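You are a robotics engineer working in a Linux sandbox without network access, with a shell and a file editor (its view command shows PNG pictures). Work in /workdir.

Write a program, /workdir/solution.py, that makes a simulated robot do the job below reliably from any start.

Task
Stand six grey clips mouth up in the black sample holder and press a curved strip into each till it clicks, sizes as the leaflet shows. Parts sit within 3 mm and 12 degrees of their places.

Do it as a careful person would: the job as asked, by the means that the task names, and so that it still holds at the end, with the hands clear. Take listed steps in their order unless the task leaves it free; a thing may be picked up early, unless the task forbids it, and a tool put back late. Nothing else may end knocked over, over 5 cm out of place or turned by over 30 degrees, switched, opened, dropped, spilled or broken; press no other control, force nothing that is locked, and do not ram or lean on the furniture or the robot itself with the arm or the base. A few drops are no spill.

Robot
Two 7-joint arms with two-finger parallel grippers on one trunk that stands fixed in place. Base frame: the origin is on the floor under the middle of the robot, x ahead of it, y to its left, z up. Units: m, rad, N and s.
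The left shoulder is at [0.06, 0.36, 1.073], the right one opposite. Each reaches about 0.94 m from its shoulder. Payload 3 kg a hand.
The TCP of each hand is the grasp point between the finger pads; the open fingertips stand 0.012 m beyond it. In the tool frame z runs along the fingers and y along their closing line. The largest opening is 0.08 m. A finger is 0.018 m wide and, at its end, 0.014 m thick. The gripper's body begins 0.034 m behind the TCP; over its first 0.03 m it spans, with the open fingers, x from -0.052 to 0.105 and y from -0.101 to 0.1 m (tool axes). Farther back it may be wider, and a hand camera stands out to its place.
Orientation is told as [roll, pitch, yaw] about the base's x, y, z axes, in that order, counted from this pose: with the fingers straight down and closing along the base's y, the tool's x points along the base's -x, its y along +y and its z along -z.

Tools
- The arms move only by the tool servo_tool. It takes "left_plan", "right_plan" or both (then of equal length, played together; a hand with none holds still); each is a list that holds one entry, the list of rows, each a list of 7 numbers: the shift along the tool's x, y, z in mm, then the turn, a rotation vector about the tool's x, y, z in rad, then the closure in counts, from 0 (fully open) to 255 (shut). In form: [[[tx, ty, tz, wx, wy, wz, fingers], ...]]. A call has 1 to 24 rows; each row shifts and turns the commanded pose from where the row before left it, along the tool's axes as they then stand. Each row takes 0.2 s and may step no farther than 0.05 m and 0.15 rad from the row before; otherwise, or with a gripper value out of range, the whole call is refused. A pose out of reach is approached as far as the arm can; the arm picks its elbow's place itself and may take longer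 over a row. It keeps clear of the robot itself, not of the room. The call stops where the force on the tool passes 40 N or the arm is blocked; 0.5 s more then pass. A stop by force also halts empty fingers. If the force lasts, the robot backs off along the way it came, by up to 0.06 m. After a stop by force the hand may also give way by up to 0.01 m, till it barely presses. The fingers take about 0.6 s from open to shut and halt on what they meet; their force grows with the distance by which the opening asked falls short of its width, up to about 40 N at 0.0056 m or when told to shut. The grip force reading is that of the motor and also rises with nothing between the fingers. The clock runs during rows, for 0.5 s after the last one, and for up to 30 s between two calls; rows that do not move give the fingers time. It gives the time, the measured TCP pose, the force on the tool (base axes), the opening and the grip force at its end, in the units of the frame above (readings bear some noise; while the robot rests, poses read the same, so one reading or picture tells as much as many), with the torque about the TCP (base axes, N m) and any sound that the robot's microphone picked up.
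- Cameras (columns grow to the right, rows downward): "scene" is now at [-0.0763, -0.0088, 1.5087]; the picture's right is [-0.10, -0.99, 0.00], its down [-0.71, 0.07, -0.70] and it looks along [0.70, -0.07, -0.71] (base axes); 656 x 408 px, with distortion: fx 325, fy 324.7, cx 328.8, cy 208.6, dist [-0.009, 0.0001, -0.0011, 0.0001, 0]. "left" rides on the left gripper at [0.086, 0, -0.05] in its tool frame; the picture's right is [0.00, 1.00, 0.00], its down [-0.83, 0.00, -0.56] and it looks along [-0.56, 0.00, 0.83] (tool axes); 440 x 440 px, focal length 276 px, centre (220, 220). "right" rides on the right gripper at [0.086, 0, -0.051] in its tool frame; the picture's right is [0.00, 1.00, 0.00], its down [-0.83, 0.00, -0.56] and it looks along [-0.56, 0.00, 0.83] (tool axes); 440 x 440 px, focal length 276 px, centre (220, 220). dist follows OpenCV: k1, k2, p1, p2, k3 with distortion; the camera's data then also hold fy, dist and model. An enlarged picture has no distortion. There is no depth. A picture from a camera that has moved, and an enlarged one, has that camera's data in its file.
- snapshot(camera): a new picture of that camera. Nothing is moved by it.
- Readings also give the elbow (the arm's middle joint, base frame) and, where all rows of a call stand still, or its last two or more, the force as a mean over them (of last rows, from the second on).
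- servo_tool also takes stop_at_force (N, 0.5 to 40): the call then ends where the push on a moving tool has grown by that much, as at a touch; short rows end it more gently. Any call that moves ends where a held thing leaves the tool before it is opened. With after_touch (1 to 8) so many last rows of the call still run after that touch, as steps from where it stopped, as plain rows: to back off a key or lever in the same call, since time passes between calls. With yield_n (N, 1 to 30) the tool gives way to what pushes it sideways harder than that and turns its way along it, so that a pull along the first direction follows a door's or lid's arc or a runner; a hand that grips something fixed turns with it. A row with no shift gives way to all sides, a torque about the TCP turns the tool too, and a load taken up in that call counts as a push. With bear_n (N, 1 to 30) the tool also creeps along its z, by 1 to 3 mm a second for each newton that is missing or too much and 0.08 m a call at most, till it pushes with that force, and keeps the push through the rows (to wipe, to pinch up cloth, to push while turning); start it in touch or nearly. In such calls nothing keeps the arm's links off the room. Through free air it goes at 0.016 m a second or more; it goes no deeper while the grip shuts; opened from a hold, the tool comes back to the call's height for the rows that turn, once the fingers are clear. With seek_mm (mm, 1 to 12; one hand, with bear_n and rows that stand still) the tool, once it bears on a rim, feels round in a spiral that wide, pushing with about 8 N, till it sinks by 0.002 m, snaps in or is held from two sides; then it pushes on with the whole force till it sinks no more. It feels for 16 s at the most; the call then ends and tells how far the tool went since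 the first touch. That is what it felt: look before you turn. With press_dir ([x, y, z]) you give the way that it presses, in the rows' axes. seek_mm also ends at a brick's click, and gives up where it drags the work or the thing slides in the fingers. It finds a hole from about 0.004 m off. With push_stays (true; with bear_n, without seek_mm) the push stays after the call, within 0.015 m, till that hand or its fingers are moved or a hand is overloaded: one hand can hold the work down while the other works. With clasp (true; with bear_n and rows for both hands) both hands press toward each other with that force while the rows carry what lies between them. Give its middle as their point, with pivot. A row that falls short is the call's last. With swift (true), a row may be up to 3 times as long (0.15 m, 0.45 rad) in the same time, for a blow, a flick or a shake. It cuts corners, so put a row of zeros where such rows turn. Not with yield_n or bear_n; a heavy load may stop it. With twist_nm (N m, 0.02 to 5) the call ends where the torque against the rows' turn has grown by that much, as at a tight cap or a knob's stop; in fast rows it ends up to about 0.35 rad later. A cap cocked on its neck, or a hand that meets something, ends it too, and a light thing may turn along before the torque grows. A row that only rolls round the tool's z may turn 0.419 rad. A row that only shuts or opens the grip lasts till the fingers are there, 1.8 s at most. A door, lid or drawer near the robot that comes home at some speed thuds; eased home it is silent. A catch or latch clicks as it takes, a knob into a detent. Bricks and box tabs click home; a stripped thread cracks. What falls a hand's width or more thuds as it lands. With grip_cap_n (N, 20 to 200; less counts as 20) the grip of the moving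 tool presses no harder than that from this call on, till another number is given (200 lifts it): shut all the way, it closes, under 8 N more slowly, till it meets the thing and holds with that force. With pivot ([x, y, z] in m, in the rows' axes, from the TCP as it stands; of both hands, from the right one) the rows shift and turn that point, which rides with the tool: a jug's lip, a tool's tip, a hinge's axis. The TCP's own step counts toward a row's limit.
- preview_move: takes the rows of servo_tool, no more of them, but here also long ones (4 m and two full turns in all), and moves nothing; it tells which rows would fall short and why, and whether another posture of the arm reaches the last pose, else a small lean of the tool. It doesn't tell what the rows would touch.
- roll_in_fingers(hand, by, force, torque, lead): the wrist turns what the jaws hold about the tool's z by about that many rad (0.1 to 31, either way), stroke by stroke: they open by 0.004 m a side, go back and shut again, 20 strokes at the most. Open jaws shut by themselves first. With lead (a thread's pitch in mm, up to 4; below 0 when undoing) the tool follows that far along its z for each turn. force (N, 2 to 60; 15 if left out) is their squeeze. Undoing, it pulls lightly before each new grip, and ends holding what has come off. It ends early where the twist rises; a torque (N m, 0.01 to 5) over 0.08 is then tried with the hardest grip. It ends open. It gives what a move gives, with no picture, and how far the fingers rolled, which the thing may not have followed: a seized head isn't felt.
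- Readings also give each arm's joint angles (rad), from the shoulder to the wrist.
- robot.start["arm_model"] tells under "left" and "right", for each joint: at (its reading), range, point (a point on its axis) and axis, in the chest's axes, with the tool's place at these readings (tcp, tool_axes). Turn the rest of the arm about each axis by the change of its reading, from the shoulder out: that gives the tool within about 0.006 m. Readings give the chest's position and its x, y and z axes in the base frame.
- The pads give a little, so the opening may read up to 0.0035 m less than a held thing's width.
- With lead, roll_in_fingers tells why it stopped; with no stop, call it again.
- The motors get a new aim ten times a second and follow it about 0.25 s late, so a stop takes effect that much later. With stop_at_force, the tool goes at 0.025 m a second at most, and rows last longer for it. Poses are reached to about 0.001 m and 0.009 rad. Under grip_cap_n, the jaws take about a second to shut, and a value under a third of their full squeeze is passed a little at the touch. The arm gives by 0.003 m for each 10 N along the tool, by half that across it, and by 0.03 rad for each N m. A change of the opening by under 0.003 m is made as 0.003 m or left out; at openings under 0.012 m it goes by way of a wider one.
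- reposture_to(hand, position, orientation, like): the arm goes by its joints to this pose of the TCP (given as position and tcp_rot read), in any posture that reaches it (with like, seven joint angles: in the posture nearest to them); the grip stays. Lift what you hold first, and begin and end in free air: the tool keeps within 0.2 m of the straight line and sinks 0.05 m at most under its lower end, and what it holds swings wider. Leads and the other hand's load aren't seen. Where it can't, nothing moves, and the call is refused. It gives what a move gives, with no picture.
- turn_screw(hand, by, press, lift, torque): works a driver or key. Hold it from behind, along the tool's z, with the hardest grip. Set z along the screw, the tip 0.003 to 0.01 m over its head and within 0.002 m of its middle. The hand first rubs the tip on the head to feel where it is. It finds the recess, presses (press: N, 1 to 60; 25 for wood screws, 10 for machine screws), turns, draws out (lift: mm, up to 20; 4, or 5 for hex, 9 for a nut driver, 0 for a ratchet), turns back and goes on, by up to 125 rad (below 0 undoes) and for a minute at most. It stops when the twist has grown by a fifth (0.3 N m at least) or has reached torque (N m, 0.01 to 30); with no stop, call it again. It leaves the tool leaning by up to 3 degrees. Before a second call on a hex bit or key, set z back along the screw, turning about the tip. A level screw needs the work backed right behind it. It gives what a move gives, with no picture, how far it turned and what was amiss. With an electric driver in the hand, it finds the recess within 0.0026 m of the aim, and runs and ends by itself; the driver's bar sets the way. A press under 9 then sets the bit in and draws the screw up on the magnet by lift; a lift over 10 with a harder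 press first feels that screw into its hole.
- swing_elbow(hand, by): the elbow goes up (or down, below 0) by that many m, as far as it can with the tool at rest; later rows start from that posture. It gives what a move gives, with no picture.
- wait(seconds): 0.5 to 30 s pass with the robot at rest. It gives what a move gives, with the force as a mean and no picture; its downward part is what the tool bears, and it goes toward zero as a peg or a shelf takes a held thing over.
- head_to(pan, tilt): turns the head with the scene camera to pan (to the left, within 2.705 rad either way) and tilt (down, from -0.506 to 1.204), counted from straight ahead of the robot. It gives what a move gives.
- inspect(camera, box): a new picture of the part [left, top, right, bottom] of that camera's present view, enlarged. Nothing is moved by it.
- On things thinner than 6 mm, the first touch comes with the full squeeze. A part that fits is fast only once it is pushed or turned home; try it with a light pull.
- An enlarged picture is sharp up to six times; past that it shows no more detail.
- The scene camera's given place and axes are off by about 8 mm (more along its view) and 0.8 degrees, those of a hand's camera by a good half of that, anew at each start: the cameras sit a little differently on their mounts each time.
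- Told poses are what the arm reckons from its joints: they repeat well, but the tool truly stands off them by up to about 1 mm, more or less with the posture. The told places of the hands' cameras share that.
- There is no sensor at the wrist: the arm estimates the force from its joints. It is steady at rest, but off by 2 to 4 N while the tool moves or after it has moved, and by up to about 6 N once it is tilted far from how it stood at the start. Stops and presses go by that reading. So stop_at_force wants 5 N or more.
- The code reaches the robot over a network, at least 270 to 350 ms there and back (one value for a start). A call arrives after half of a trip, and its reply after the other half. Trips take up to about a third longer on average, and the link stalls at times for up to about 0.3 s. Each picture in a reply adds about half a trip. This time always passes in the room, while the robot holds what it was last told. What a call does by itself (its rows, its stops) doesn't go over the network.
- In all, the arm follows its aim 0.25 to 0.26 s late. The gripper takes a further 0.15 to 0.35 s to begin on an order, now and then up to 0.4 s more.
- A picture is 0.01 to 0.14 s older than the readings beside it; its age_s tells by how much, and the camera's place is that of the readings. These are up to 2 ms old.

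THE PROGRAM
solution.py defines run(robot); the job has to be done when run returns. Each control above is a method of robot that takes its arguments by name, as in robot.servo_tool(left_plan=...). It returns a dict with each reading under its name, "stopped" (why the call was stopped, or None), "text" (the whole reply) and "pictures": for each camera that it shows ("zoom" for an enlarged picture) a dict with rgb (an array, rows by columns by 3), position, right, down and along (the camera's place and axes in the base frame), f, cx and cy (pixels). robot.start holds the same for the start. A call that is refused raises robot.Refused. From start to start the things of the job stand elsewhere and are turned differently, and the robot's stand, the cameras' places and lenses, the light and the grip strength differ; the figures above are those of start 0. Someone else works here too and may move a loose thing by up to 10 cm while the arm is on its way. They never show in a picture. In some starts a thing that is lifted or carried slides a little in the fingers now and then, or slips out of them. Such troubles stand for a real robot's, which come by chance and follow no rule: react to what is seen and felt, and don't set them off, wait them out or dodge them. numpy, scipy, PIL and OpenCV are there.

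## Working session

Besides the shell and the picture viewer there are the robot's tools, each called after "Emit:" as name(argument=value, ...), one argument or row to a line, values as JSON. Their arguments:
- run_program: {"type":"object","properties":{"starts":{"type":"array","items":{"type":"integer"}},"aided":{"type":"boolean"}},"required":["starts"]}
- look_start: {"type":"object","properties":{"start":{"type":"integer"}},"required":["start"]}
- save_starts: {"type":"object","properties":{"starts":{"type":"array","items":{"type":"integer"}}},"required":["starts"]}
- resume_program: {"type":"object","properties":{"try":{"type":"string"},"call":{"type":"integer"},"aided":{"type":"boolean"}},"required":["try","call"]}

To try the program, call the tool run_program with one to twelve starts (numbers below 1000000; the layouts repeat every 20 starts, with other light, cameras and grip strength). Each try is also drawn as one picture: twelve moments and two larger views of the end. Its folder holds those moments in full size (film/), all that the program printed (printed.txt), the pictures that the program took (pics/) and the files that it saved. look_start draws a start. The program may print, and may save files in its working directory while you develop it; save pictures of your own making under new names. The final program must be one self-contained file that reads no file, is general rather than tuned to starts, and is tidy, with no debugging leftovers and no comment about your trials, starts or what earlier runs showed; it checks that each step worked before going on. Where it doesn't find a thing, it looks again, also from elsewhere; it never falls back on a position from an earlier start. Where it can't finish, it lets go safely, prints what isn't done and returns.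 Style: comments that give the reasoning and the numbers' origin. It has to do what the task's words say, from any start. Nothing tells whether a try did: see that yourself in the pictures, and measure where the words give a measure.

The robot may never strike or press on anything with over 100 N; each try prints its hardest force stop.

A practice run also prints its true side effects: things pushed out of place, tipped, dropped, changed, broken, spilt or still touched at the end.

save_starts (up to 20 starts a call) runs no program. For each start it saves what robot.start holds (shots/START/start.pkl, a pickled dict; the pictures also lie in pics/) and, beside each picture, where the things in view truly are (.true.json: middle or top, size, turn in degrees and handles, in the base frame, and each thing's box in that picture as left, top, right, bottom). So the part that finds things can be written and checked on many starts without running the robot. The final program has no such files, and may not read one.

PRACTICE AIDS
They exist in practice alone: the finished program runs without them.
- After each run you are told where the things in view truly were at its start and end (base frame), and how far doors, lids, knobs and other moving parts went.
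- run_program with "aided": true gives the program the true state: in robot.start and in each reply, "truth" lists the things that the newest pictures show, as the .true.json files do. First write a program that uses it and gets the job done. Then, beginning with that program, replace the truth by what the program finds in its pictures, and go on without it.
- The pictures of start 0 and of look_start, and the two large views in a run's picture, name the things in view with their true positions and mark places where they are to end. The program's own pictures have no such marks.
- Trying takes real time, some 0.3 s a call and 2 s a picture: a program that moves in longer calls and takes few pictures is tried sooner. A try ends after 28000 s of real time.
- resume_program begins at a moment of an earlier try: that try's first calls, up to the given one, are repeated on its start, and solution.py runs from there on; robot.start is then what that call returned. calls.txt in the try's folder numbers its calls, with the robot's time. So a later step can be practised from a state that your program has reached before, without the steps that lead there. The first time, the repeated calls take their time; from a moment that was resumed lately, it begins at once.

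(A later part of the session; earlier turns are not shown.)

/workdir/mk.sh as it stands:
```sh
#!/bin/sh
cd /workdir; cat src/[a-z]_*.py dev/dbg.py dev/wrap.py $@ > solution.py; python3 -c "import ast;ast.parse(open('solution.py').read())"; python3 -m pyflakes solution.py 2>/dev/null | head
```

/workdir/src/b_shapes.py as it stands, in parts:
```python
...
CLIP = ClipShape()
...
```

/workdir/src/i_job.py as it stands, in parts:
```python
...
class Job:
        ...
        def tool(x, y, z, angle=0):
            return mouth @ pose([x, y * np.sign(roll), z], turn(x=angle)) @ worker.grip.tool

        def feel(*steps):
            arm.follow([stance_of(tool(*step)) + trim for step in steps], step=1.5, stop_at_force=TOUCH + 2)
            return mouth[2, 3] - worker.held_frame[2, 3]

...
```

```bash
cd /workdir && cat src/g_survey.py src/h_plan.py
```

```text
# ---------------------------------------------------------------------------
# Finding the parts
# ---------------------------------------------------------------------------

RACK_LEAN = 3.0  # degrees that a strip leans in its slot, the way it bends


def grey_patches(bench, pictures):
    """Points where the pictures show the parts' bluish grey, the largest patches first.

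    In log(green / red) the parts lie about 0.05 above the holder and racks, the mat 0.45 above, its border
    0.45 below. Thin seams between those colours are too narrow to count. The holder's flanks mirror the mat
    in the parts' tint, but are darker than its top.
    """
    holder, top = placed(bench.holder, HOLDER.solid), placed(bench.holder, boxes((-23, 17, -114, 114, -0.1, 0)))
    logs = [np.log(cv2.GaussianBlur(picture.rgb, (0, 0), 1.5) + 4) for picture in pictures]
    colours = [np.dstack([log[..., 0], log[..., 1] - log[..., 0]]) for log in logs]
    black = np.median(np.vstack([colour[picture.covered_by(top)] for colour, picture in zip(colours, pictures)]), 0)
    patches = []
    for picture, colour in zip(pictures, colours):
        light, tint = (colour - black).transpose(2, 0, 1)
        points = picture.on_plane(np.indices(tint.shape)[::-1].transpose(1, 2, 0), bench.height + 5)
        pixel_size = np.linalg.norm(points[len(points) // 2, -1] - points[len(points) // 2, 0]) / tint.shape[1]
        least = np.where(picture.covered_by(grown(bench.fixtures, 1.5)), 0.022, -0.2)
        flank = picture.covered_by(grown(holder, 1.5)) & ~picture.covered_by(top) & (light < 0.1)
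        known = np.vstack([grown(part.solid, 2.5) for part in bench.parts] + [grown(picture.blockers, 2)])
        mask = (tint > least) & (tint < 0.3) & bench.covers(points, 8) & ~flank & ~picture.covered_by(known)
        for blob in blobs(opened(mask, 2 * int(1.3 / pixel_size) + 1)):
            if (area := len(blob) * pixel_size ** 2) > 14:
                patches.append((area, points[blob[:, 1], blob[:, 0]].mean(0)))
    return [point for _, point in sorted(patches, key=lambda patch: -patch[0])]


def settled(bench, part):
    """Take the fit's noise out of a part's tilt and height: it rests on the table or on the holder."""
    up = part.frame[:3, :3] @ part.rest[1]
    if up[2] > np.cos(np.radians(4)):
        part.frame = turned(part.frame, part.shape.middle, np.degrees(np.cross(up, UP)) @ part.frame[:3, :3])
    for height in (bench.height, bench.height + HOLDER_HEIGHT):
        if abs(part.bottom - height) < 2.5:
            part.frame = raised(part.frame, height - part.bottom)
    return part


def match_parts(bench, shapes, pictures, spot, leaning):
    """Try the shapes at the spot in steps of 15 degrees: on their rests, or leaning in any way.

    Gives the matches that show enough of a part and that neither sink into the table nor float over the sockets.
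    """
    heights, angles = np.linspace(-1, 1, 180), np.arange(180) * np.pi * (3 - np.sqrt(5))  # an even net on a ball
    net = np.c_[np.sqrt(1 - heights ** 2)[:, None] * np.c_[np.cos(angles), np.sin(angles)], heights]
    matches = []
    for shape in shapes:
        poses = [resting(shape, up, np.zeros(3)) for up in (net if leaning else [up for _, up in shape.rests])]
        guesses = [pose(spot, turn(z=yaw)) @ each for yaw in range(0, 360, 15) for each in poses]
        matches += recognise(shape, guesses, pictures, 11 + 0.4 * shape.radius, slack=8, tries=16 if leaning else 8)
    return [match for match in matches if match.evidence > 45 and match.support > 0.65
            and -3 < Part(match.shape, match.frame).bottom - bench.height < 25]


def examine(worker, point, shapes):
    """Look at a point from more and more sides till one part in one pose clearly fits best. Gives it, or None."""
    bench, pictures, part = worker.bench, [], None
    on_fixture = inside(point[None], grown(bench.fixtures, 6))[0]
    spot = np.r_[point[:2], bench.height + HOLDER_HEIGHT * on_fixture]
    reach = max(shape.radius for shape in shapes)
    for yaw in (0, 70, -50, 130, 35):
        if not worker.view(spot + 5 * UP, yaw):
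            continue
        pictures.append(worker.arm.close_up(spot + 5 * UP, 1.3 * reach + 12, bench.things()))
        if len(pictures) < 2:
            continue
        matches = match_parts(bench, shapes, pictures, spot, leaning=False)
        if not any(match.support > 0.76 for match in matches):
            matches += match_parts(bench, shapes, pictures, spot, leaning=True)
        if not matches:
            if len(pictures) > 2:
                return None
            continue
        best = max(matches, key=lambda match: match.evidence)
        part = settled(bench, Part(best.shape, best.frame))
        spot = np.r_[part.middle[:2], part.bottom]
        if best.support > 0.72 and all(match.evidence < best.evidence - 30 for match in matches
                                       if match.shape is not best.shape or angle_between(match.frame, best.frame) > 30):
            break
    return part


def read_rack(worker):
    """Tell the size of the strip in each slot of the rack, from the front and from half left."""
    bench = worker.bench
    slots = [bench.strip_rack @ pose([0, y, 0], turn(y=RACK_LEAN)) for y in ROW]
    slots = [slot for slot in slots if all(np.linalg.norm((part.frame - slot)[:3, 3]) > 8 for part in bench.parts)]
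    views = []
    for yaw in (0, -35):
        worker.travel(worker.arm.aimed_at(apply(bench.strip_rack, [15, 0, 25]), 260, bench.yaw + yaw, 0))
        views.append([worker.arm.close_up(apply(slot, [14, 0, 24]), 38, bench.fixtures) for slot in slots])
    for slot, pictures in zip(slots, zip(*views)):
        best = max((match for shape in STRIPS for match in recognise(shape, [slot], pictures, 5, slack=2)),
                   key=lambda match: match.evidence)
        if best.support > 0.7:
            bench.parts.append(Part(best.shape, slot, slot))


def missing(bench, shapes):
    """Those of the shapes of which not all parts are known."""
    counts = collections.Counter(part.shape for part in bench.parts)
    return [shape for shape in shapes if counts[shape] < (6 if shape is CLIP else 2)]


def survey(worker):
    """Find the parts that are not yet known, looking from up to three places."""
    bench, arm = worker.bench, worker.arm
    (front, right), (back, left) = bench.limits
    if missing(bench, STRIPS):
        read_rack(worker)
    for side, yaw in ((0, 0), (50, -25), (-50, 25)):
        if not missing(bench, SHAPES):
            return
        middle = bench.spot((front + back) / 2 + 40, (left + right) / 2 + side)
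        if not worker.get_to(arm.aimed_at(middle, 410, bench.yaw + yaw, 15)):
            continue
        tiles = [arm.close_up(bench.spot(x, y), 95)
                 for x in (front + 70, back - 70) for y in np.linspace(right + 75, left - 75, 4)]
        points = grey_patches(bench, tiles)
        for kind in ([CLIP], STRIPS):
            duds = []
            for point in points:
                known = np.vstack([NOTHING, *[part.solid for part in bench.parts]])
                if not missing(bench, kind) or len(duds) == 3:
                    break
                if inside(point[None], grown(known, 9))[0] or any(np.linalg.norm(point - dud) < 9 for dud in duds):
                    continue
                part = examine(worker, point, missing(bench, kind))
                if part and all(np.linalg.norm(part.middle - other.middle) > 4 for other in bench.parts):
                    bench.parts.append(part)
                else:
                    duds.append(point)
# ---------------------------------------------------------------------------
# Choosing grips and places
# ---------------------------------------------------------------------------

# A part is tipped by a quarter turn about the closing line: gripped with the camera 44 degrees up, it is
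# set down with the camera 46 degrees down. The camera then hangs below the fingertips, beyond the table's edge.
TIPPING_PITCH = -46
MOST_LEAN = 48  # degrees from the vertical at which the hand's connector meets the table
PAD_CORNERS = np.array([(-9, 0, 9), (-6, 0, 12), (6, 0, 12), (9, 0, 9)])
PAD_SHIFTS = np.array([(x, 0, z) for x in np.arange(-12, 12.1, 1.0) for z in np.arange(-12, 12.1, 0.75)])


def grips_for(part, up, pinch, side, pitch, anchor=None, free_foot=0.8):
    """(cost, grip) for the pads' possible places on the part, if the tool is to have this pitch once up points up."""
    across = side * pinch.line
    rotation = np.column_stack([np.cross(across, up), across, up]) @ turn(y=pitch) @ FINGERS_DOWN
    rises = part.frame[2, :3] @ rotation
    if abs(across @ up) > 0.1 or abs(rises[1]) > 0.4 or -rises[2] < np.cos(np.radians(MOST_LEAN)):
        return []
    origins = (pinch.touch.mean(0) if anchor is None else anchor) + (PAD_SHIFTS - [0, 0, 6]) @ rotation.T
    x, _, z = ((pinch.touch - origins[:, None]) @ rotation).transpose(2, 0, 1)
    contact = ((abs(x) < 9) & (z > -5) & (z < 12) & (abs(x) + z < 18)).sum(1)
    pads, body = origins[:, None] + PAD_CORNERS @ rotation.T, corners(part.shape.hull)
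    bare_now, bare_then = ((pads @ way).min(1) - (body @ way).min() for way in (part.frame[2, :3], up))
    costs = 0.3 * np.linalg.norm(PAD_SHIFTS, axis=1) + 200 / np.maximum(contact, 1) + 0.08 * abs(pitch)
    return [(costs[index], Grip(pinch, pose(origins[index], rotation)))
            for index in np.nonzero((contact >= 12) & (bare_now >= 1) & (bare_then >= free_foot))[0]]


def fitting_grips(part):
    """Grips with which the part can go straight to its goal, the camera facing it as the leaflet does."""
    shape = part.shape
    return [option for pitch in (0, -8, 8, -16, 16, -24, 24)
            for option in grips_for(part, UP, shape.pinches[0], 1, pitch, shape.grip_point, shape.free_foot)]


def tipping_grips(part):
    """(side up, grips) for each rest that is one tip nearer to the goal."""
    return [(up, [option for pinch in part.shape.pinches for side in (1, -1)
                  for option in grips_for(part, up, pinch, side, TIPPING_PITCH)])
            for tips, up in part.shape.rests if tips == part.rest[0] - 1]


def carrying_grips(part):
    return [option for pinch in part.shape.pinches for side in (1, -1) for pitch in (0, -15, 15, 30)
            for option in grips_for(part, part.rest[1], pinch, side, pitch)]


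class Planner:
    """Finds the next move of a part: to its goal, onto another side, or to where there is room for either."""

    def __init__(self, arm, bench):
        self.arm, self.bench = arm, bench

    def reaches(self, *tools):
        stances = [stance_of(tool) for tool in tools]
        over = self.bench.height + 130
        return self.arm.reaches([waypoint for stance in stances
                                 for waypoint in (at_height(stance, over), stance, at_height(stance, over))])

    def free_grips(self, part, options, goal=None):
        """The grips that have room at the part and at its goal and that the arm reaches, cheapest first."""
        obstacles, unreachable = self.bench.obstacles([part]), []
        queue = [(cost, index, False) for index, (cost, _) in enumerate(options)]
        heapq.heapify(queue)
        while queue:
            cost, index, judged = heapq.heappop(queue)
            grip = options[index][1]
            tools = [frame @ grip.tool for frame in (part.frame, goal) if frame is not None]
            if not judged:
                gap = min(clearance(placed(tool, gripping_solid(grip.pinch)), obstacles, 2.5) for tool in tools)
                if gap > 0.8:
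                    heapq.heappush(queue, (cost + 3 * (2.5 - gap), index, True))
            elif not any(np.allclose(grip.tool[:3, :3], rotation) for rotation in unreachable):
                unreachable.append(grip.tool[:3, :3])  # one grip of each direction is enough
                if self.reaches(*tools):
                    yield grip

    def place_for(self, part, grip, up):
        """A free place to rest the part with this side up, from which its next move has room too."""
        bench, shape = self.bench, part.shape
        obstacles, things = bench.obstacles([part]), bench.things([part])
        model = Part(shape, resting(shape, up, np.zeros(3)))
        onward = fitting_grips(model) or [option for _, options in tipping_grips(model) for option in options]
        if not onward:
            return None
        onward = min(onward, key=lambda option: option[0])[1]
        yaws = [stance_of(model.frame @ each.tool)[3] for each in (grip, onward)]
        low, high = bench.limits + [[40], [-40]]
        options = []
        for x, y, yaw in itertools.product(*map(np.arange, low, high, (25, 25)), range(-90, 181, 30)):
            spot, angle = bench.spot(x, y), bench.yaw + yaw - yaws[0]
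            swing = abs(yaw) + abs(wrapped(yaws[1] + angle))
            options.append((np.linalg.norm(spot - part.middle) + 1.5 * swing, x, y, angle))
        refusals = []
        for _, x, y, angle in sorted(options):
            place = pose(bench.spot(x, y), turn(z=angle)) @ model.frame
            if (clearance(placed(place, shape.hull), things, 13) < 12
                    or any(clearance(placed(place @ each.tool, gripping_solid(each.pinch)), obstacles, 2) < 1.5
                           for each in (grip, onward))
                    or any(old == angle and np.hypot(x - old_x, y - old_y) < 70 for old_x, old_y, old in refusals)):
                continue
            if self.reaches(place @ grip.tool, place @ onward.tool):
                return place
            refusals.append((x, y, angle))
        return None

    def next_move(self, part, goal):
        """(grip, place), where the place may be the goal; or None."""
        for grip in self.free_grips(part, fitting_grips(part), goal):
            return grip, goal
        for up, options in [*tipping_grips(part), (part.rest[1], carrying_grips(part))]:
            for grip in itertools.islice(self.free_grips(part, options), 4):
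                if (place := self.place_for(part, grip, up)) is not None:
                    return grip, place
        return None
```

```bash
cd /workdir && cat src/i_job.py; cat dev/dbg.py dev/wrap.py dev/res.py
```

```text
# ---------------------------------------------------------------------------
# The job
# ---------------------------------------------------------------------------

# The leaflet's order: all clips from left to right, then two short, two medium and two long strips.
STEPS = [(CLIP, index) for index in range(6)] + [(STRIPS[index // 2], index) for index in range(6)]
MOST_PUSH = 36.0  # N; the arm stops itself at 40


class Job:
    def __init__(self, robot):
        self.robot, self.arm = robot, Arm(robot, 'right')
        self.bench = self.worker = self.planner = None
        self.unsure = True  # whether there may be parts that are not known

    def prepare(self):
        idle = Arm(self.robot, 'left')
        idle.go(np.array([400, 420, max(idle.aim[2], 1050), 0, 0, 0]))  # out of the way
        self.bench = find_bench(self.robot, self.arm)
        self.worker, self.planner = Worker(self.arm, self.bench), Planner(self.arm, self.bench)

    def look_at(self, index, height, radius, subjects):
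        """A close picture over a socket. It is tied to the socket, which takes out the arm's and camera's errors."""
        socket = self.bench.socket(index)
        picture = self.arm.close_up(apply(socket, height * UP), radius, self.bench.things(subjects))
        blockers = picture.blockers
        picture.blockers = np.vstack([self.arm.fingers, *[part.solid for part in self.bench.parts]])
        picture = tied(picture, SOCKET, socket)
        if support(edge_hits(SOCKET, socket, [picture])) < 0.55:
            raise Setback('the socket is not to be seen')
        picture.blockers = blockers
        return picture

    def feel_foot(self, index):
        """Stand the held part on the holder beside the socket, to learn how far it reaches below the hand."""
        bench, worker, part = self.bench, self.worker, self.worker.part
        places = [pose(bench.holder[:3, 0] * x) @ bench.goal(part.shape, index) for x in (-16, 14)]
        place = max(places, key=lambda place: min(worker.gap([stance_of(raised(place, 4) @ worker.grip.tool)]), 1))
        worker.travel(stance_of(raised(place, 12) @ worker.grip.tool))
        if worker.lower(22) > 21:
            raise Setback(f'the {part.shape.name} is not felt in the fingers')
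        self.arm.shift(-1.5 * UP)  # the stop has backed off a little
        part.frame = worker.held_frame
        worker.note_held(raised(part.frame, bench.holder[2, 3] - part.bottom))

    def hover(self, index, target, subjects):
        """Bring the held part over its socket and see how it truly sits in the fingers. Gives the picture.

        A picture leaves open where along the line of sight the part is; the height found by touch settles that.
        """
        worker, part = self.worker, self.worker.part
        line, twist = worker.grip.pinch.line, part.shape.twist
        for _ in range(3):
            self.feel_foot(index)
            worker.travel(stance_of(target @ worker.grip.tool))
            part.frame = worker.held_frame
            bottom = part.bottom
            picture = self.look_at(index, bottom - self.bench.holder[2, 3], 21, [part, *subjects])
            guesses = [turned(part.frame, worker.grip.tool[:3, 3], angle * line)
                       for angle in range(-twist, twist + 1, 5)]
            spread = np.r_[np.full(3, 2.0), 0.4 * (1 - abs(line)) + (0.01 + twist / 5) * abs(line)]
            quality, part.frame = locate(part.shape, guesses, [picture], 8, spread, tries=3)
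            if quality < 0.45:
                raise Setback(f'the {part.shape.name} is not seen in the fingers')
            worker.note_held(slid(part.frame, part.frame[:3, 3], picture.eye, bottom - part.bottom))
            if abs(difference(target, part.frame)).max() < 5:
                break
        return picture

    def seen_fitted(self, part, index, picture):
        """Whether the picture shows the part at its goal. Notes where exactly it is."""
        goal = self.bench.goal(part.shape, index)
        quality, frame = locate(part.shape, [goal], [picture], 3, [1, 1, 1, 3, 3, 3])
        part.frame = slid(frame, apply(frame, part.shape.middle), picture.eye, goal[2, 3] - frame[2, 3])
        error = abs(difference(goal, frame))
        return quality > 0.55 and error[:3].max() < 2.5 and error[3:].max() < 10

    def leave_fitted(self, index):
        """Let go of the part at its goal and check that it stays there."""
        part = self.worker.part
        part.frame = self.bench.goal(part.shape, index)
        self.worker.release(25)
        picture = self.look_at(index, min(part.shape.middle[2], 16), min(part.shape.radius + 9, 30), [part])
        if not self.seen_fitted(part, index, picture):
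            raise Setback(f'the {part.shape.name} does not stand as it should')
        part.socket = index

    def stand_clip(self, index):
        worker, goal = self.worker, self.bench.goal(CLIP, index)
        for _ in range(4):
            self.hover(index, raised(goal, SOCKET_HEIGHT + 4), [])
            tool = raised(goal, SOCKET_HEIGHT + 2) @ worker.grip.tool
            self.arm.go(stance_of(tool))
            worker.align(tool, inverse(worker.grip.tool)[:3, 3], np.array([0.55, 0.55, 1.2]))
            worker.lower(SOCKET_HEIGHT + 8)
            if worker.held_frame[2, 3] - goal[2, 3] > 2:
                self.arm.seek(SEEK_PUSH, 3)
            worker.check_load()
            if worker.held_frame[2, 3] - goal[2, 3] < 2:
                return self.leave_fitted(index)
        raise Setback('the clip does not go into its socket')

    def enter_clip(self, mouth, roll):
        """Thread the held strip into the mouth (a frame). Tells whether it got down to the catch.

        The slot is only 0.3 mm wider than the strip, less than the arm's scatter. So the strip is rolled, one
        corner dips in and slides up to its guide, and then the other drops in. The clip's slotted face is 4 mm
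        taller than the band across its back. The strip is laid against that face, which leads it past the band.
        """
        worker, arm = self.worker, self.arm

        def tool(x, y, z, angle=0):
            return mouth @ pose([x, y * np.sign(roll), z], turn(x=angle)) @ worker.grip.tool

        def feel(*steps):
            arm.follow([stance_of(tool(*step)) + trim for step in steps], step=1.5, stop_at_force=TOUCH + 2)
            return mouth[2, 3] - worker.held_frame[2, 3]

        start = tool(0.5, 1, 3, roll)
        arm.go(stance_of(start), step=4)
        worker.align(start, inverse(worker.grip.tool)[:3, 3], np.array([0.55, 0.55, 1]))
        trim = arm.aim - stance_of(start)
        if feel((0.5, 1, -2, roll), (0.5, -1.5, -2.5, roll), (0.5, -1.5, -3.5, roll)) < 1.5:
            return False
        feel((0.3, 0, -3.5), (-1, 0, -3.5))
        if feel((-1, 0, -8)) < 6 and feel((-2, 0, -3.5), (-2, 0, -8)) < 6:
            return False
        return feel((-0.3, 0, -8), (-0.3, 0, -18)) > 9.9

    def press_home(self):
        """Push harder step by step till the click is heard."""
        idle = self.arm.force[2] - TOUCH
        for _ in range(16):
            if 'snap' in str(self.arm.reply.get('heard')):
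                return True
            if self.arm.force[2] - idle > MOST_PUSH or self.arm.shift(-2 * UP, step=1):
                break
        return 'snap' in str(self.arm.reply.get('heard'))

    def press_strip(self, index):
        bench, worker = self.bench, self.worker
        strip, clip, socket = worker.part, bench.fitted(index, clip=True), bench.socket(index)
        for roll, setback in ((7, 0), (7, 0.5), (-7, 0)):
            # From 9 mm over the clip, the strip's end is seen clear of the holder's back edge.
            picture = self.hover(index, raised(socket, CLIP.size[2] + 9), [clip])
            picture.blockers = np.vstack([picture.blockers, strip.solid])
            if not self.seen_fitted(clip, index, picture):
                bench.parts.remove(clip)
                raise Setback('the clip is no longer in its socket')
            mouth = pose(apply(clip.frame, [0, setback, CLIP.size[2]]), socket[:3, :3])
            if self.enter_clip(mouth, roll) and self.press_home():
                return self.leave_fitted(index)
            worker.check_load()
            self.arm.follow([at_height(self.arm.aim, self.arm.tool[2, 3] + 16)], step=3)
        raise Setback('the strip does not click into its clip')

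    def advance(self, shape, index):
        """Move one part a step towards this socket. Parts in the way of the row go first, lying ones last."""
        bench, worker, goal = self.bench, self.worker, self.bench.goal(shape, index)
        if self.unsure or not bench.loose(shape):
            survey(worker)
            self.unsure = False
        row = placed(bench.holder, boxes((-16, 16, -120, 120, 4, 40)))
        for part in sorted(bench.loose(shape), key=lambda part: (
                clearance(part.solid, row) > 0, part.rest[0], np.linalg.norm(part.middle - goal[:3, 3]))):
            if move := self.planner.next_move(part, goal):
                break
        else:
            raise Setback(f'no {shape.name} is found that the hand can take')
        grip, place = move
        try:
            worker.pick(part, grip)
            if place is not goal:
                worker.put(place)
            elif shape is CLIP:
                self.stand_clip(index)
            else:
                self.press_strip(index)
        except Setback:
            self.let_go()
            bench.parts.remove(part)
            raise

    def let_go(self):
        """Free the hand: lay down what it still holds, and lift it."""
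        worker, arm = self.worker, self.arm
        arm.follow([at_height(arm.aim, arm.tool[2, 3] + 15)], step=5)
        if worker.part and arm.opening > 0.5:
            worker.part.frame = worker.held_frame
            place = worker.part.slot
            if place is None:
                place = self.planner.place_for(worker.part, worker.grip, worker.part.rest[1])
            if place is not None:
                worker.put(place)
        worker.part = worker.grip = None
        arm.set_opening(30)

    def undone(self):
        return [(shape, index) for shape, index in STEPS
                if self.bench is None or not self.bench.fitted(index, shape is CLIP)]

    def work(self):
        setbacks = 0
        for _ in range(60):
            if not self.undone():
                return
            try:
                self.advance(*self.undone()[0])
            except Setback:
                setbacks, self.unsure = setbacks + 1, True
                if setbacks > 8:
                    raise

    def withdraw(self):
        if self.bench:
            self.arm.follow([at_height(self.arm.aim, max(self.arm.aim[2], self.bench.height + 220))])


def run(robot):
    job = Job(robot)
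    try:
        job.prepare()
        job.work()
    except (Setback, robot.Refused) as trouble:
        print('Stopped:', trouble)
    job.withdraw()
    for shape, index in job.undone():
        print(f'Not done: the {shape.name} at place {index + 1} from the left.')
import pickle
LOG=[]
OUT=open('out.txt','w')
np.set_printoptions(suppress=True,linewidth=200,precision=2)
NOW={'t':0,'setbacks':0}
LAST={'q':None}
class Abort(BaseException): pass
MAX_SETBACKS,MAX_TIME=4,1800
def say(*a): print('%6.1f'%NOW['t'],*a,file=OUT,flush=True)
def note(name,**kw): LOG.append(dict(name=name,t=NOW['t'],**kw))
_enlarge=Arm.enlarge
def _enl(self,*a,**k):
    import sys
    p=_enlarge(self,*a,**k); f=sys._getframe(1)
    while f.f_code.co_name in("close_up","<listcomp>","<genexpr>","view","look_at","w"): f=f.f_back
    p.entry=dict(name=f.f_code.co_name,t=NOW['t'],side=self.side,rgb=p.rgb.astype(np.uint8),told=p.told,frame=p.frame,focal=p.focal,centre=p.centre,blockers=p.blockers,drawn=[],tool=self.tool,opening=self.opening,text='',fits=[])
    LOG.append(p.entry); return p
Arm.enlarge=_enl
_read=Arm._read
def _rd(self,reply):
    _read(self,reply); NOW['t']=reply['time']
    if reply.get('stopped'): say('STOP',self.side,self.tool[:3,3],self.force,reply['stopped'][:50])
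    if reply.get('heard'): say('HEARD',reply['heard'])
    if NOW['t']>MAX_TIME: raise Abort('time')
Arm._read=_rd
_reaches=Arm.reaches
def _rch(self,stances):
    r=_reaches(self,stances)
    if not r: say('unreachable',np.round(stances[-1]))
    return r
Arm.reaches=_rch
def _mark(p,shape,frame,q):
    if hasattr(p,'entry'):
        p.entry['drawn']=p.entry['drawn'][-3:]+[p.outline(shape,frame)[1]]; p.entry['text']+=' %.2f'%q; p.entry['frame']=p.frame
        p.entry['fits'].append((getattr(shape,'name','thing'),frame,p.frame,p.blockers))
_locate=locate
def locate(shape,frames,pictures,*a,**k):
    r=_locate(shape,frames,pictures,*a,**k); LAST['q']=round(float(r[0]),2)
    for p in pictures: _mark(p,shape,r[1],r[0])
    return r
_recognise=recognise
def recognise(shape,frames,pictures,*a,**k):
    r=_recognise(shape,frames,pictures,*a,**k); m=max(r,key=lambda m:m.evidence)
    LAST['q']='%.2f/%.0f rival %.0f n=%d'%(m.support,m.evidence,max([o.evidence for o in r if angle_between(o.frame,m.frame)>30],default=0),len(pictures))
    for p in pictures: _mark(tied(p,shape,m.frame),shape,m.frame,m.support)
    return r
_init=Setback.__init__
def _si(self,*a):
    _init(self,*a); say('SETBACK',*a,'q',LAST['q']); NOW['setbacks']+=1
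    if NOW['setbacks']>=MAX_SETBACKS: raise Abort('setbacks')
Setback.__init__=_si
def save(): pickle.dump(LOG,open('log.pkl','wb'))
def truth(robot):
    T=robot.snapshot(camera='scene').get('truth'); return T['things'] if isinstance(T,dict) else T

_go=Arm.go
def _g(self,*stances,**k):
    try: return _go(self,*stances,**k)
    finally:
        if abs(self.stance-stances[-1]).max()>2.5: say('OFF',self.stance,'want',stances[-1],self.reply[self.side+'_joint angles'],self.opening,self.reply['text'][-200:].replace('\n',' ') if self.reply['stopped'] is None else '')
Arm.go=_g

import functools,traceback,time as _time
def _fmt(p): 
    f=p.frame; return f"{p.shape.name} at {p.middle} up={f[2,:3]} yaw={heading(f[:3,0]):.0f}"
def trace(owner,name,before=None,after=None):
    fn=getattr(owner,name) if owner else globals()[name]
    def w(*a,**k):
        if before: say(name,before(*a,**k))
        t0=_time.process_time(); r=fn(*a,**k)
        if after: say(name,'->',after(r,*a,**k),'(%.1fs)'%(_time.process_time()-t0))
        return r
    if owner: setattr(owner,name,w)
    else: globals()[name]=w
trace(None,'examine',after=lambda r,w,p,s:f"{p} => {_fmt(r) if r else None} q={LAST['q']}")
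trace(None,'read_rack',after=lambda r,w:[(p.shape.name[0],int(p.middle[1])) for p in w.bench.parts if p.shape is not CLIP])
trace(None,'find_bench',after=lambda B,r,A:f"{B.holder[:3,3]} yaw {B.yaw:.2f} lim {B.limits.ravel()} mount {A.mount}")
trace(None,'grey_patches',after=lambda r,*a:len(r))
trace(Planner,'next_move',after=lambda r,s,p,g:f"{_fmt(p)}: "+(f"w={r[0].pinch.width} pick {stance_of(p.frame@r[0].tool)} to {'GOAL' if r[1] is g else stance_of(r[1]@r[0].tool)}" if r else 'NONE'))
trace(Worker,'pick',after=lambda r,w,p,g:f"q={LAST['q']} {p.middle} w={w.arm.opening:.1f} dev {difference(g.tool,w.grip.tool)} j {w.arm.reply['right_joint angles']}")
_nh=Worker.note_held
def nh(self,frame):
    import sys
    who=sys._getframe(1).f_code.co_name
    say(who,'moved by',difference(self.held_frame,frame),'free fit',difference(frame,self.part.frame)[:3] if who=='hover' else '','q',LAST['q'],'F',self.arm.force,'w %.1f'%self.arm.opening); _nh(self,frame)
Worker.note_held=nh
trace(Worker,'align',after=lambda r,w,t,p,tol:apply(t,p)-apply(w.arm.tool,p))
trace(Worker,'lower',after=lambda r,w,d,**k:f"{r:.1f}/{d:.1f} F={w.arm.force}"+foot(w))
def foot(w):
    if not w.part: return ''
    p=apply(inverse(w.bench.holder),w.held_frame[:3,3]); p[1]-=ROW[np.argmin(abs(ROW-p[1]))]; return f" foot {p}"
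JOB=[]
_sk=Arm.seek
def sk(self,*a):
    w=JOB[-1].worker; a0=self.aim.copy(); _sk(self,*a); t=self.reply['text']; say('SEEK',foot(w),'F',self.force,'stance',self.stance-a0,'|',t[:t.find('time:')].replace('\n',' ')[:400],[k for k in self.reply if not k.startswith(('left','right'))])
    if w.part: self.close_up(w.held_frame[:3,3],14)
Arm.seek=sk
trace(Job,'press_home',after=lambda r,j:f"{r} F={j.arm.force} foot z {j.worker.held_frame[2,3]-j.bench.holder[2,3]:.1f}")
trace(Job,'seen_fitted',after=lambda r,j,p,i,pic:f"{r} {p.shape.name} {i} q={LAST['q']} {difference(j.bench.goal(p.shape,i),p.frame)}")
_run=run
def run(robot):
    try: _run(robot)
    except Abort as a: say('ABORT',a)
    except Exception: say(traceback.format_exc()); raise
    finally: say('END'); save()

import io,base64
class _P(pickle.Pickler):
    def persistent_id(self,o):
        if isinstance(o,Shape): return ('shape',SHAPES.index(o))
        if o is _P.robot: return ('robot',0)
        if isinstance(o,type) and o.__name__ in ('Job','Arm','Worker','Planner','Bench','Part','Grip','Pinch'): return ('class',o.__name__)
class _U(pickle.Unpickler):
    def persistent_load(self,k): return SHAPES[k[1]] if k[0]=='shape' else _P.robot if k[0]=='robot' else globals()[k[1]]
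def dump_state(job):
    _P.robot=job.robot; r=job.arm.reply; job.arm.reply={k:v for k,v in r.items() if k!='pictures'}
    b=io.BytesIO(); _P(b).dump(job); job.arm.reply=r; note('state',state=b.getvalue())
def load_state(robot,data):
    _P.robot=robot; return _U(io.BytesIO(base64.b64decode(data))).load()
_adv=Job.advance
def adv(self,*a):
    JOB[:]=[self]; dump_state(self); say('== STEP',a[0].name,a[1]); return _adv(self,*a)
Job.advance=adv

_fo=Arm.follow
def fo(self,*a,**k):
    import sys
    r=_fo(self,*a,**k)
    if sys._getframe(1).f_code.co_name=='feel': say('  feel',foot(JOB[-1].worker),'roll %.1f'%self.stance[5],'F',self.force,'STOPPED' if r else '')
    return r
Arm.follow=fo
trace(Job,'enter_clip',after=lambda r,j,m,roll:(r,j.arm.close_up(m[:3,3],14) and ''))
# usage: res.py run time [extra files]: builds a solution.py that goes on from the state saved at that time
import sys,pickle,base64,subprocess,re
run,t=sys.argv[1],float(sys.argv[2])
S=min((l for l in pickle.load(open(f'runs/{run}/log.pkl','rb')) if l['name']=='state'),key=lambda l:abs(l['t']-t))
open('/tmp/state.py','w').write(f'''
STATE={base64.b64encode(S['state'])!r}
_jinit=Job.__init__
def _ji(self,robot): self.__dict__.update(load_state(robot,STATE).__dict__); self.worker.__dict__.update(); NOW['t']={S['t']}
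Job.__init__=_ji
Job.prepare=lambda self:None
''')
subprocess.run(['./mk.sh','/tmp/state.py',*sys.argv[3:]])
print('state at',S['t'])
L=open(f'runs/{run}/calls.txt').read().split('\n')
for l in L:
    m=re.search(r'([\d.]+) s',l)
    if m and abs(float(m.group(1))-S['t'])<2.5: print(l[:120])
```

```bash
cd /workdir && ls runs | tail -8 && grep -v "STOP r\|examine\|feel_foot\|/22.0" runs/024*/out.txt | cut -c1-170 | head -120
```

```text
019_start1
019_start3
020_start1
020_start3
021_start1
022_start1
023_start1
024_start1
 369.2 == STEP short strip 0
 377.6 read_rack -> [('l', -11), ('s', -47), ('m', -83), ('l', -119), ('s', -155), ('m', -191)] (4.2s)
 377.6 next_move -> short strip at [710.1  -47.03 762.54] up=[-0.05 -0.    1.  ] yaw=0: w=7.4 pick [707.36 -47.04 774.59   0.09  -5.    -0.  ] to GOAL (0.1s)
 390.8 align -> [-0.42 -0.3   0.1 ] (0.0s)
 392.6 lower -> 19.0/19.7 F=[-0.3  0.  -1.1] (0.0s)
 395.5 pick -> q=1.0 [709.62 -45.73 762.54] w=6.7 dev [-0.74  0.   -0.24  0.    0.01  0.  ] j [0.421, 0.873, 0.044, 1.524, -0.117, 0.67, 0.529] (0.1s)
 404.5 hover moved by [ 0.7  -0.97  0.04 -0.64  0.   -0.07] free fit [-0.54 -0.02  0.4 ] q 0.92 F [-1.5 -1.9  0.5] w 6.7
 404.5 seen_fitted -> True clip 0 q=0.9 [ 0.34 -0.17  0.   -0.59 -0.29  0.4 ] (0.0s)
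 406.4 align -> [-0.04 -0.27 -0.28] (0.0s)
 408.6   feel  foot [ 0.1  -1.36 10.17] roll 7.6 F [-0.9 -0.8 -1.4] 
 410.5   feel  foot [-1.07 -0.68 10.03] roll 0.7 F [ 0.3 -1.1  0.4] 
 411.9   feel  foot [-0.96 -0.18  5.73] roll 0.7 F [-0.5 -2.2 -1. ] 
 414.4   feel  foot [ 0.23 -0.28  2.83] roll 0.7 F [ 0.  -2.1 -0.2] STOPPED
 414.4 enter_clip -> (np.True_, '') (0.0s)
 423.9 HEARD snap
 423.9 press_home -> True F=[-5.2 -6.2 23.9] foot z 0.8 (0.0s)
 428.3 seen_fitted -> True short strip 0 q=0.98 [ 0.63 -0.08  0.   -0.17 -1.77 -0.34] (0.0s)
 428.3 == STEP short strip 1
 428.3 next_move -> short strip at [ 710.27 -155.03  762.54] up=[-0.05 -0.    1.  ] yaw=0: w=7.4 pick [ 707.53 -155.04  774.6     0.09   -5.     -0.  ] to GOAL (0.0s)
 436.5 align -> [0.17 0.01 0.11] (0.0s)
 438.3 lower -> 19.4/19.7 F=[ 0.1 -2.4  1.6] (0.0s)
 441.3 pick -> q=0.98 [ 709.71 -153.85  762.54] w=6.7 dev [ 0.03  0.   -0.41  0.    0.19  0.  ] j [0.283, 0.766, 0.031, 1.73, -0.093, 0.569, 0.384] (0.1s)
 450.3 hover moved by [ 0.4  -1.06  0.04 -0.69 -0.   -0.05] free fit [-0.2  -0.01  0.14] q 0.88 F [-0.4 -1.7  0.6] w 6.7
 450.3 seen_fitted -> True clip 1 q=0.9 [ 0.1   0.1   0.   -0.4  -0.21 -0.2 ] (0.0s)
 454.3 align -> [ 0.11 -0.12 -0.17] (0.0s)
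 456.7   feel  foot [ 1.08  0.1  13.57] roll 8.0 F [-1.3 -0.9  3.5] 
 456.7 enter_clip -> (False, '') (0.0s)
 467.8 hover moved by [ 0.4  -0.22  0.   -0.04 -0.   -0.06] free fit [-0.64 -0.03  0.47] q 0.91 F [-1.  -2.  -0.2] w 6.7
 467.8 seen_fitted -> True clip 1 q=0.93 [ 0.31  0.17  0.   -0.56 -0.17 -0.01] (0.0s)
 473.1 align -> [-0.22  0.34 -0.12] (0.0s)
 475.3   feel  foot [ 1.22 -1.75 10.72] roll 7.9 F [-0.1 -0.6  0.9] 
 477.3   feel  foot [-0.7  -1.2   9.81] roll 0.7 F [-0.9 -3.5 -0.3] 
 478.8   feel  foot [-0.4  -0.9   5.91] roll 0.7 F [-2.2 -3.   0.7] 
 481.2   feel  foot [ 0.8  -0.5   2.81] roll 0.7 F [-0.8 -2.5  0.6] STOPPED
 481.2 enter_clip -> (np.True_, '') (0.0s)
 489.6 HEARD snap
 489.6 press_home -> True F=[-4.4 -4.6 21.2] foot z 0.9 (0.0s)
 493.6 seen_fitted -> True short strip 1 q=1.0 [ 1.83 -0.07  0.   -0.04 -2.35 -0.09] (0.0s)
 493.6 == STEP medium strip 2
 493.6 next_move -> medium strip at [714.64 -83.02 766.24] up=[-0.05 -0.    1.  ] yaw=0: w=7.4 pick [707.42 -83.04 774.6    0.09  -5.    -0.  ] to GOAL (0.0s)
 500.3 align -> [ 0.29 -0.02 -0.18] (0.0s)
 502.5 lower -> 26.6/26.3 F=[-0.4 -1.8  0.4] (0.0s)
 505.4 pick -> q=0.89 [714.41 -82.05 766.24] w=6.7 dev [-0.11  0.    0.01  0.    0.05  0.  ] j [0.394, 0.829, 0.019, 1.607, -0.087, 0.628, 0.473] (0.1s)
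 514.4 hover moved by [ 0.74 -0.58  0.03  0.35  0.   -0.01] free fit [-0.49 -0.02  0.36] q 0.89 F [ 0.1 -0.3 -0.7] w 6.7
 514.4 seen_fitted -> True clip 2 q=0.88 [ 0.09  0.14  0.   -0.38 -0.3  -0.16] (0.0s)
 519.4 align -> [-0.47 -0.73 -0.24] (0.0s)
 521.7   feel  foot [ 1.82  0.85 13.54] roll 6.8 F [-2.5 -1.4  4.9] 
 521.7 enter_clip -> (False, '') (0.0s)
 532.9 hover moved by [-0.1  -0.2   0.   -0.16  0.    0.19] free fit [-0.54 -0.02  0.4 ] q 0.88 F [-2.2 -1.  -1.7] w 6.7
 532.9 seen_fitted -> True clip 2 q=0.91 [ 0.43  0.2   0.   -0.03 -0.22  0.05] (0.0s)
 535.8 align -> [0.39 0.51 0.19] (0.0s)
 538.1   feel  foot [ 0.31 -1.58 10.81] roll 6.8 F [ 0.6 -1.6 -0.6] 
 540.0   feel  foot [-0.9  -0.88 10.5 ] roll -0.3 F [ 0.8 -2.2 -0.1] 
 541.4   feel  foot [-0.9  -0.63  6.29] roll -0.2 F [ 0.6 -1.1  0.5] 
 543.9   feel  foot [-0.3  -0.08  2.9 ] roll -0.3 F [ 0.  -1.3 -0.3] STOPPED
 543.9 enter_clip -> (np.True_, '') (0.0s)
 548.5 HEARD snap
 548.5 press_home -> True F=[-4.1 -2.3 10.1] foot z 1.7 (0.0s)
 552.6 seen_fitted -> True medium strip 2 q=0.98 [-2.33 -0.4   0.   -0.01  4.11  0.99] (0.0s)
 552.6 == STEP medium strip 3
 552.6 next_move -> medium strip at [ 714.81 -191.02  766.24] up=[-0.05 -0.    1.  ] yaw=0: w=7.4 pick [ 707.53 -191.04  774.53    0.09    3.     -0.  ] to GOAL (0.0s)
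 560.2 align -> [0.34 0.6  0.22] (0.0s)
 562.5 lower -> 25.7/26.0 F=[ 0.1 -1.8  0.8] (0.0s)
 565.6 pick -> q=1.0 [ 714.42 -189.88  766.24] w=6.7 dev [ 0.37  0.   -0.56  0.   -0.02  0.  ] j [0.225, 0.782, 0.035, 1.66, -0.021, 0.75, 0.262] (0.1s)
 574.3 hover moved by [ 0.65 -0.88  0.   -0.07  0.    0.12] free fit [-0.42 -0.02  0.4 ] q 0.87 F [-0.6 -2.2 -1. ] w 6.7
 574.3 seen_fitted -> True clip 3 q=0.84 [ 0.4   0.04  0.   -0.81 -0.23  0.49] (0.0s)
 578.3 align -> [ 0.2   0.37 -0.12] (0.0s)
 580.6   feel  foot [ 0.23 -1.86 10.72] roll 7.2 F [ 1.1 -0.4  0.9] 
 582.5   feel  foot [-1.3  -1.23 10.4 ] roll -0.0 F [-1.  -1.  -0.9] 
 583.9   feel  foot [-1.19 -0.44  5.7 ] roll 0.0 F [-0.8 -1.3 -0.1] 
 586.3   feel  foot [-0.19 -0.44  2.8 ] roll 0.0 F [-1.1 -2.2 -0.3] STOPPED
 586.3 enter_clip -> (np.True_, '') (0.1s)
 591.9 HEARD snap
 591.9 press_home -> True F=[-5.4 -2.5 13.7] foot z 1.5 (0.0s)
 596.0 seen_fitted -> True medium strip 3 q=0.98 [-0.31 -0.48  0.   -0.11  2.05  0.13] (0.0s)
 596.0 == STEP long strip 4
 596.0 next_move -> long strip at [ 722.08 -119.01  770.08] up=[-0.05 -0.    1.  ] yaw=0: w=7.4 pick [ 707.38 -119.04  773.78    0.09    3.     -0.  ] to GOAL (0.1s)
 603.6 align -> [-0.36 -0.58 -0.04] (0.0s)
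 606.2 lower -> 33.9/33.0 F=[-0.2 -0.6 -2. ] (0.0s)
 609.2 pick -> q=0.99 [ 722.05 -117.84  770.08] w=7.2 dev [-0.29  0.    0.56  0.    0.1   0.  ] j [0.318, 0.848, 0.044, 1.541, -0.017, 0.803, 0.36] (0.1s)
 618.3 hover moved by [ 0.5  -1.06  0.02  0.21  0.   -0.15] free fit [-0.25 -0.01  0.23] q 1.0 F [-1.  -1.6 -1.4] w 7.2
 618.3 seen_fitted -> True clip 4 q=0.89 [-0.2   0.34  0.    0.1  -0.25  0.07] (0.0s)
 621.1 align -> [-0.45  0.28  0.13] (0.0s)
 623.6   feel  foot [ 1.31 -0.87 13.17] roll 6.8 F [-0.6 -2.7  1.2] STOPPED
 623.6 enter_clip -> (False, '') (0.0s)
 634.6 hover moved by [ 0.38  0.11 -0.   -0.03  0.    0.22] free fit [-0.55 -0.02  0.51] q 1.0 F [-0.7 -1.4 -0.4] w 7.2
 634.6 seen_fitted -> True clip 4 q=0.87 [ 0.39  0.14  0.   -0.52 -0.16 -0.05] (0.0s)
 637.6 align -> [-0.3   0.07 -0.12] (0.0s)
 639.9   feel  foot [ 1.27 -1.37 10.52] roll 7.0 F [-1.2 -0.8  1. ] 
 641.8   feel  foot [-0.31 -1.06  9.73] roll -0.1 F [-0.4 -1.1  0.5] 
 643.3   feel  foot [ 0.09 -0.67  5.63] roll -0.1 F [-0.9 -1.9 -1.4] 
 645.6   feel  foot [ 0.59 -0.57  2.83] roll -0.1 F [-1.  -1.7  0. ] STOPPED
 645.6 enter_clip -> (np.True_, '') (0.0s)
 648.7 HEARD snap
 648.7 press_home -> True F=[-4.5 -2.3  7. ] foot z 1.6 (0.0s)
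 652.7 seen_fitted -> True long strip 4 q=0.99 [ 0.06 -0.5   0.   -0.29  2.37 -0.56] (0.0s)
 652.7 == STEP long strip 5
 652.7 next_move -> long strip at [721.92 -11.01 770.08] up=[-0.05 -0.    1.  ] yaw=0: w=7.4 pick [706.31 -11.04 774.51   0.09  -5.    -0.  ] to GOAL (0.1s)
 660.5 align -> [-0.69  0.15 -0.35] (0.0s)
 663.2 lower -> 33.1/32.6 F=[-0.8 -2.   0.4] (0.0s)
 666.2 pick -> q=0.94 [721.42  -9.91 770.08] w=6.7 dev [-0.37  0.    0.24  0.    0.19  0.  ] j [0.494, 0.922, 0.01, 1.431, -0.08, 0.719, 0.552] (0.1s)
 676.0 hover moved by [ 0.97 -1.07  0.01 -0.12 -0.   -0.01] free fit [-0.17 -0.01  0.12] q 0.84 F [ 0.2 -1.9 -0.9] w 6.7
 676.0 seen_fitted -> True clip 5 q=0.91 [ 0.39 -0.08  0.   -0.21 -0.14 -0.13] (0.0s)
 678.0 align -> [-0.06 -0.12 -0.69] (0.0s)
 680.3   feel  foot [ 0.67 -2.08 11.39] roll 7.1 F [0.1 1.8 1.9] 
 682.2   feel  foot [-0.13 -1.34 10.51] roll -0.0 F [-0.1  0.9  1.3] 
 683.6   feel  foot [-0.01 -0.84  9.81] roll -0.0 F [0.1 0.6 7.8] 
 686.0   feel  foot [-1.92 -0.77  5.81] roll 0.1 F [1.1 1.6 0. ] 
 688.3   feel  foot [-0.53 -0.87  3.11] roll 0.3 F [ 0.  -0.8  1.5] STOPPED
 688.3 enter_clip -> (np.True_, '') (0.0s)
 692.5 HEARD snap
 692.5 press_home -> True F=[-4.1 -1.  11.5] foot z 1.7 (0.0s)
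 696.8 seen_fitted -> True long strip 5 q=0.98 [-1.26 -0.26  0.    0.27  2.95  2.15] (0.0s)
 699.9 END
```

```bash
cd /workdir && python3 - <<'EOF'
import re
p='src/i_job.py'; s=open(p).read()
s=s.replace("""        start = tool(0.5, 1, 3, roll)
""","""        start = tool(0.3, 1, 3, roll)
""")
s=s.replace("""        if feel((0.5, 1, -2, roll), (0.5, -1.5, -2.5, roll), (0.5, -1.5, -3.5, roll)) < 1.5:
            return False
""","""        if all(feel((0.3, before, -1.5, roll), (0.3, after, -1.5, roll), (0.3, after, -3.5, roll)) < 1.5
               for before, after in ((1, -1.5), (-1.5, -2.5))):
            return False
""")
s=s.replace("error[:3].max() < 2.5 and","error[:3].max() < 3.5 and")
s=s.replace("""        for roll, setback in ((7, 0), (7, 0.5), (-7, 0)):""","""        for roll, offset in ((7, 0), (7, 0.5), (-7, 0), (-7, -0.5)):""")
s=s.replace("[0, setback, CLIP.size[2]]","[0, offset, CLIP.size[2]]")
open(p,'w').write(s)
EOF
sed -i 's/MAX_SETBACKS,MAX_TIME=4,1800/MAX_SETBACKS,MAX_TIME=5,2200/' dev/dbg.py; ./mk.sh
```

```text
(no output)
```

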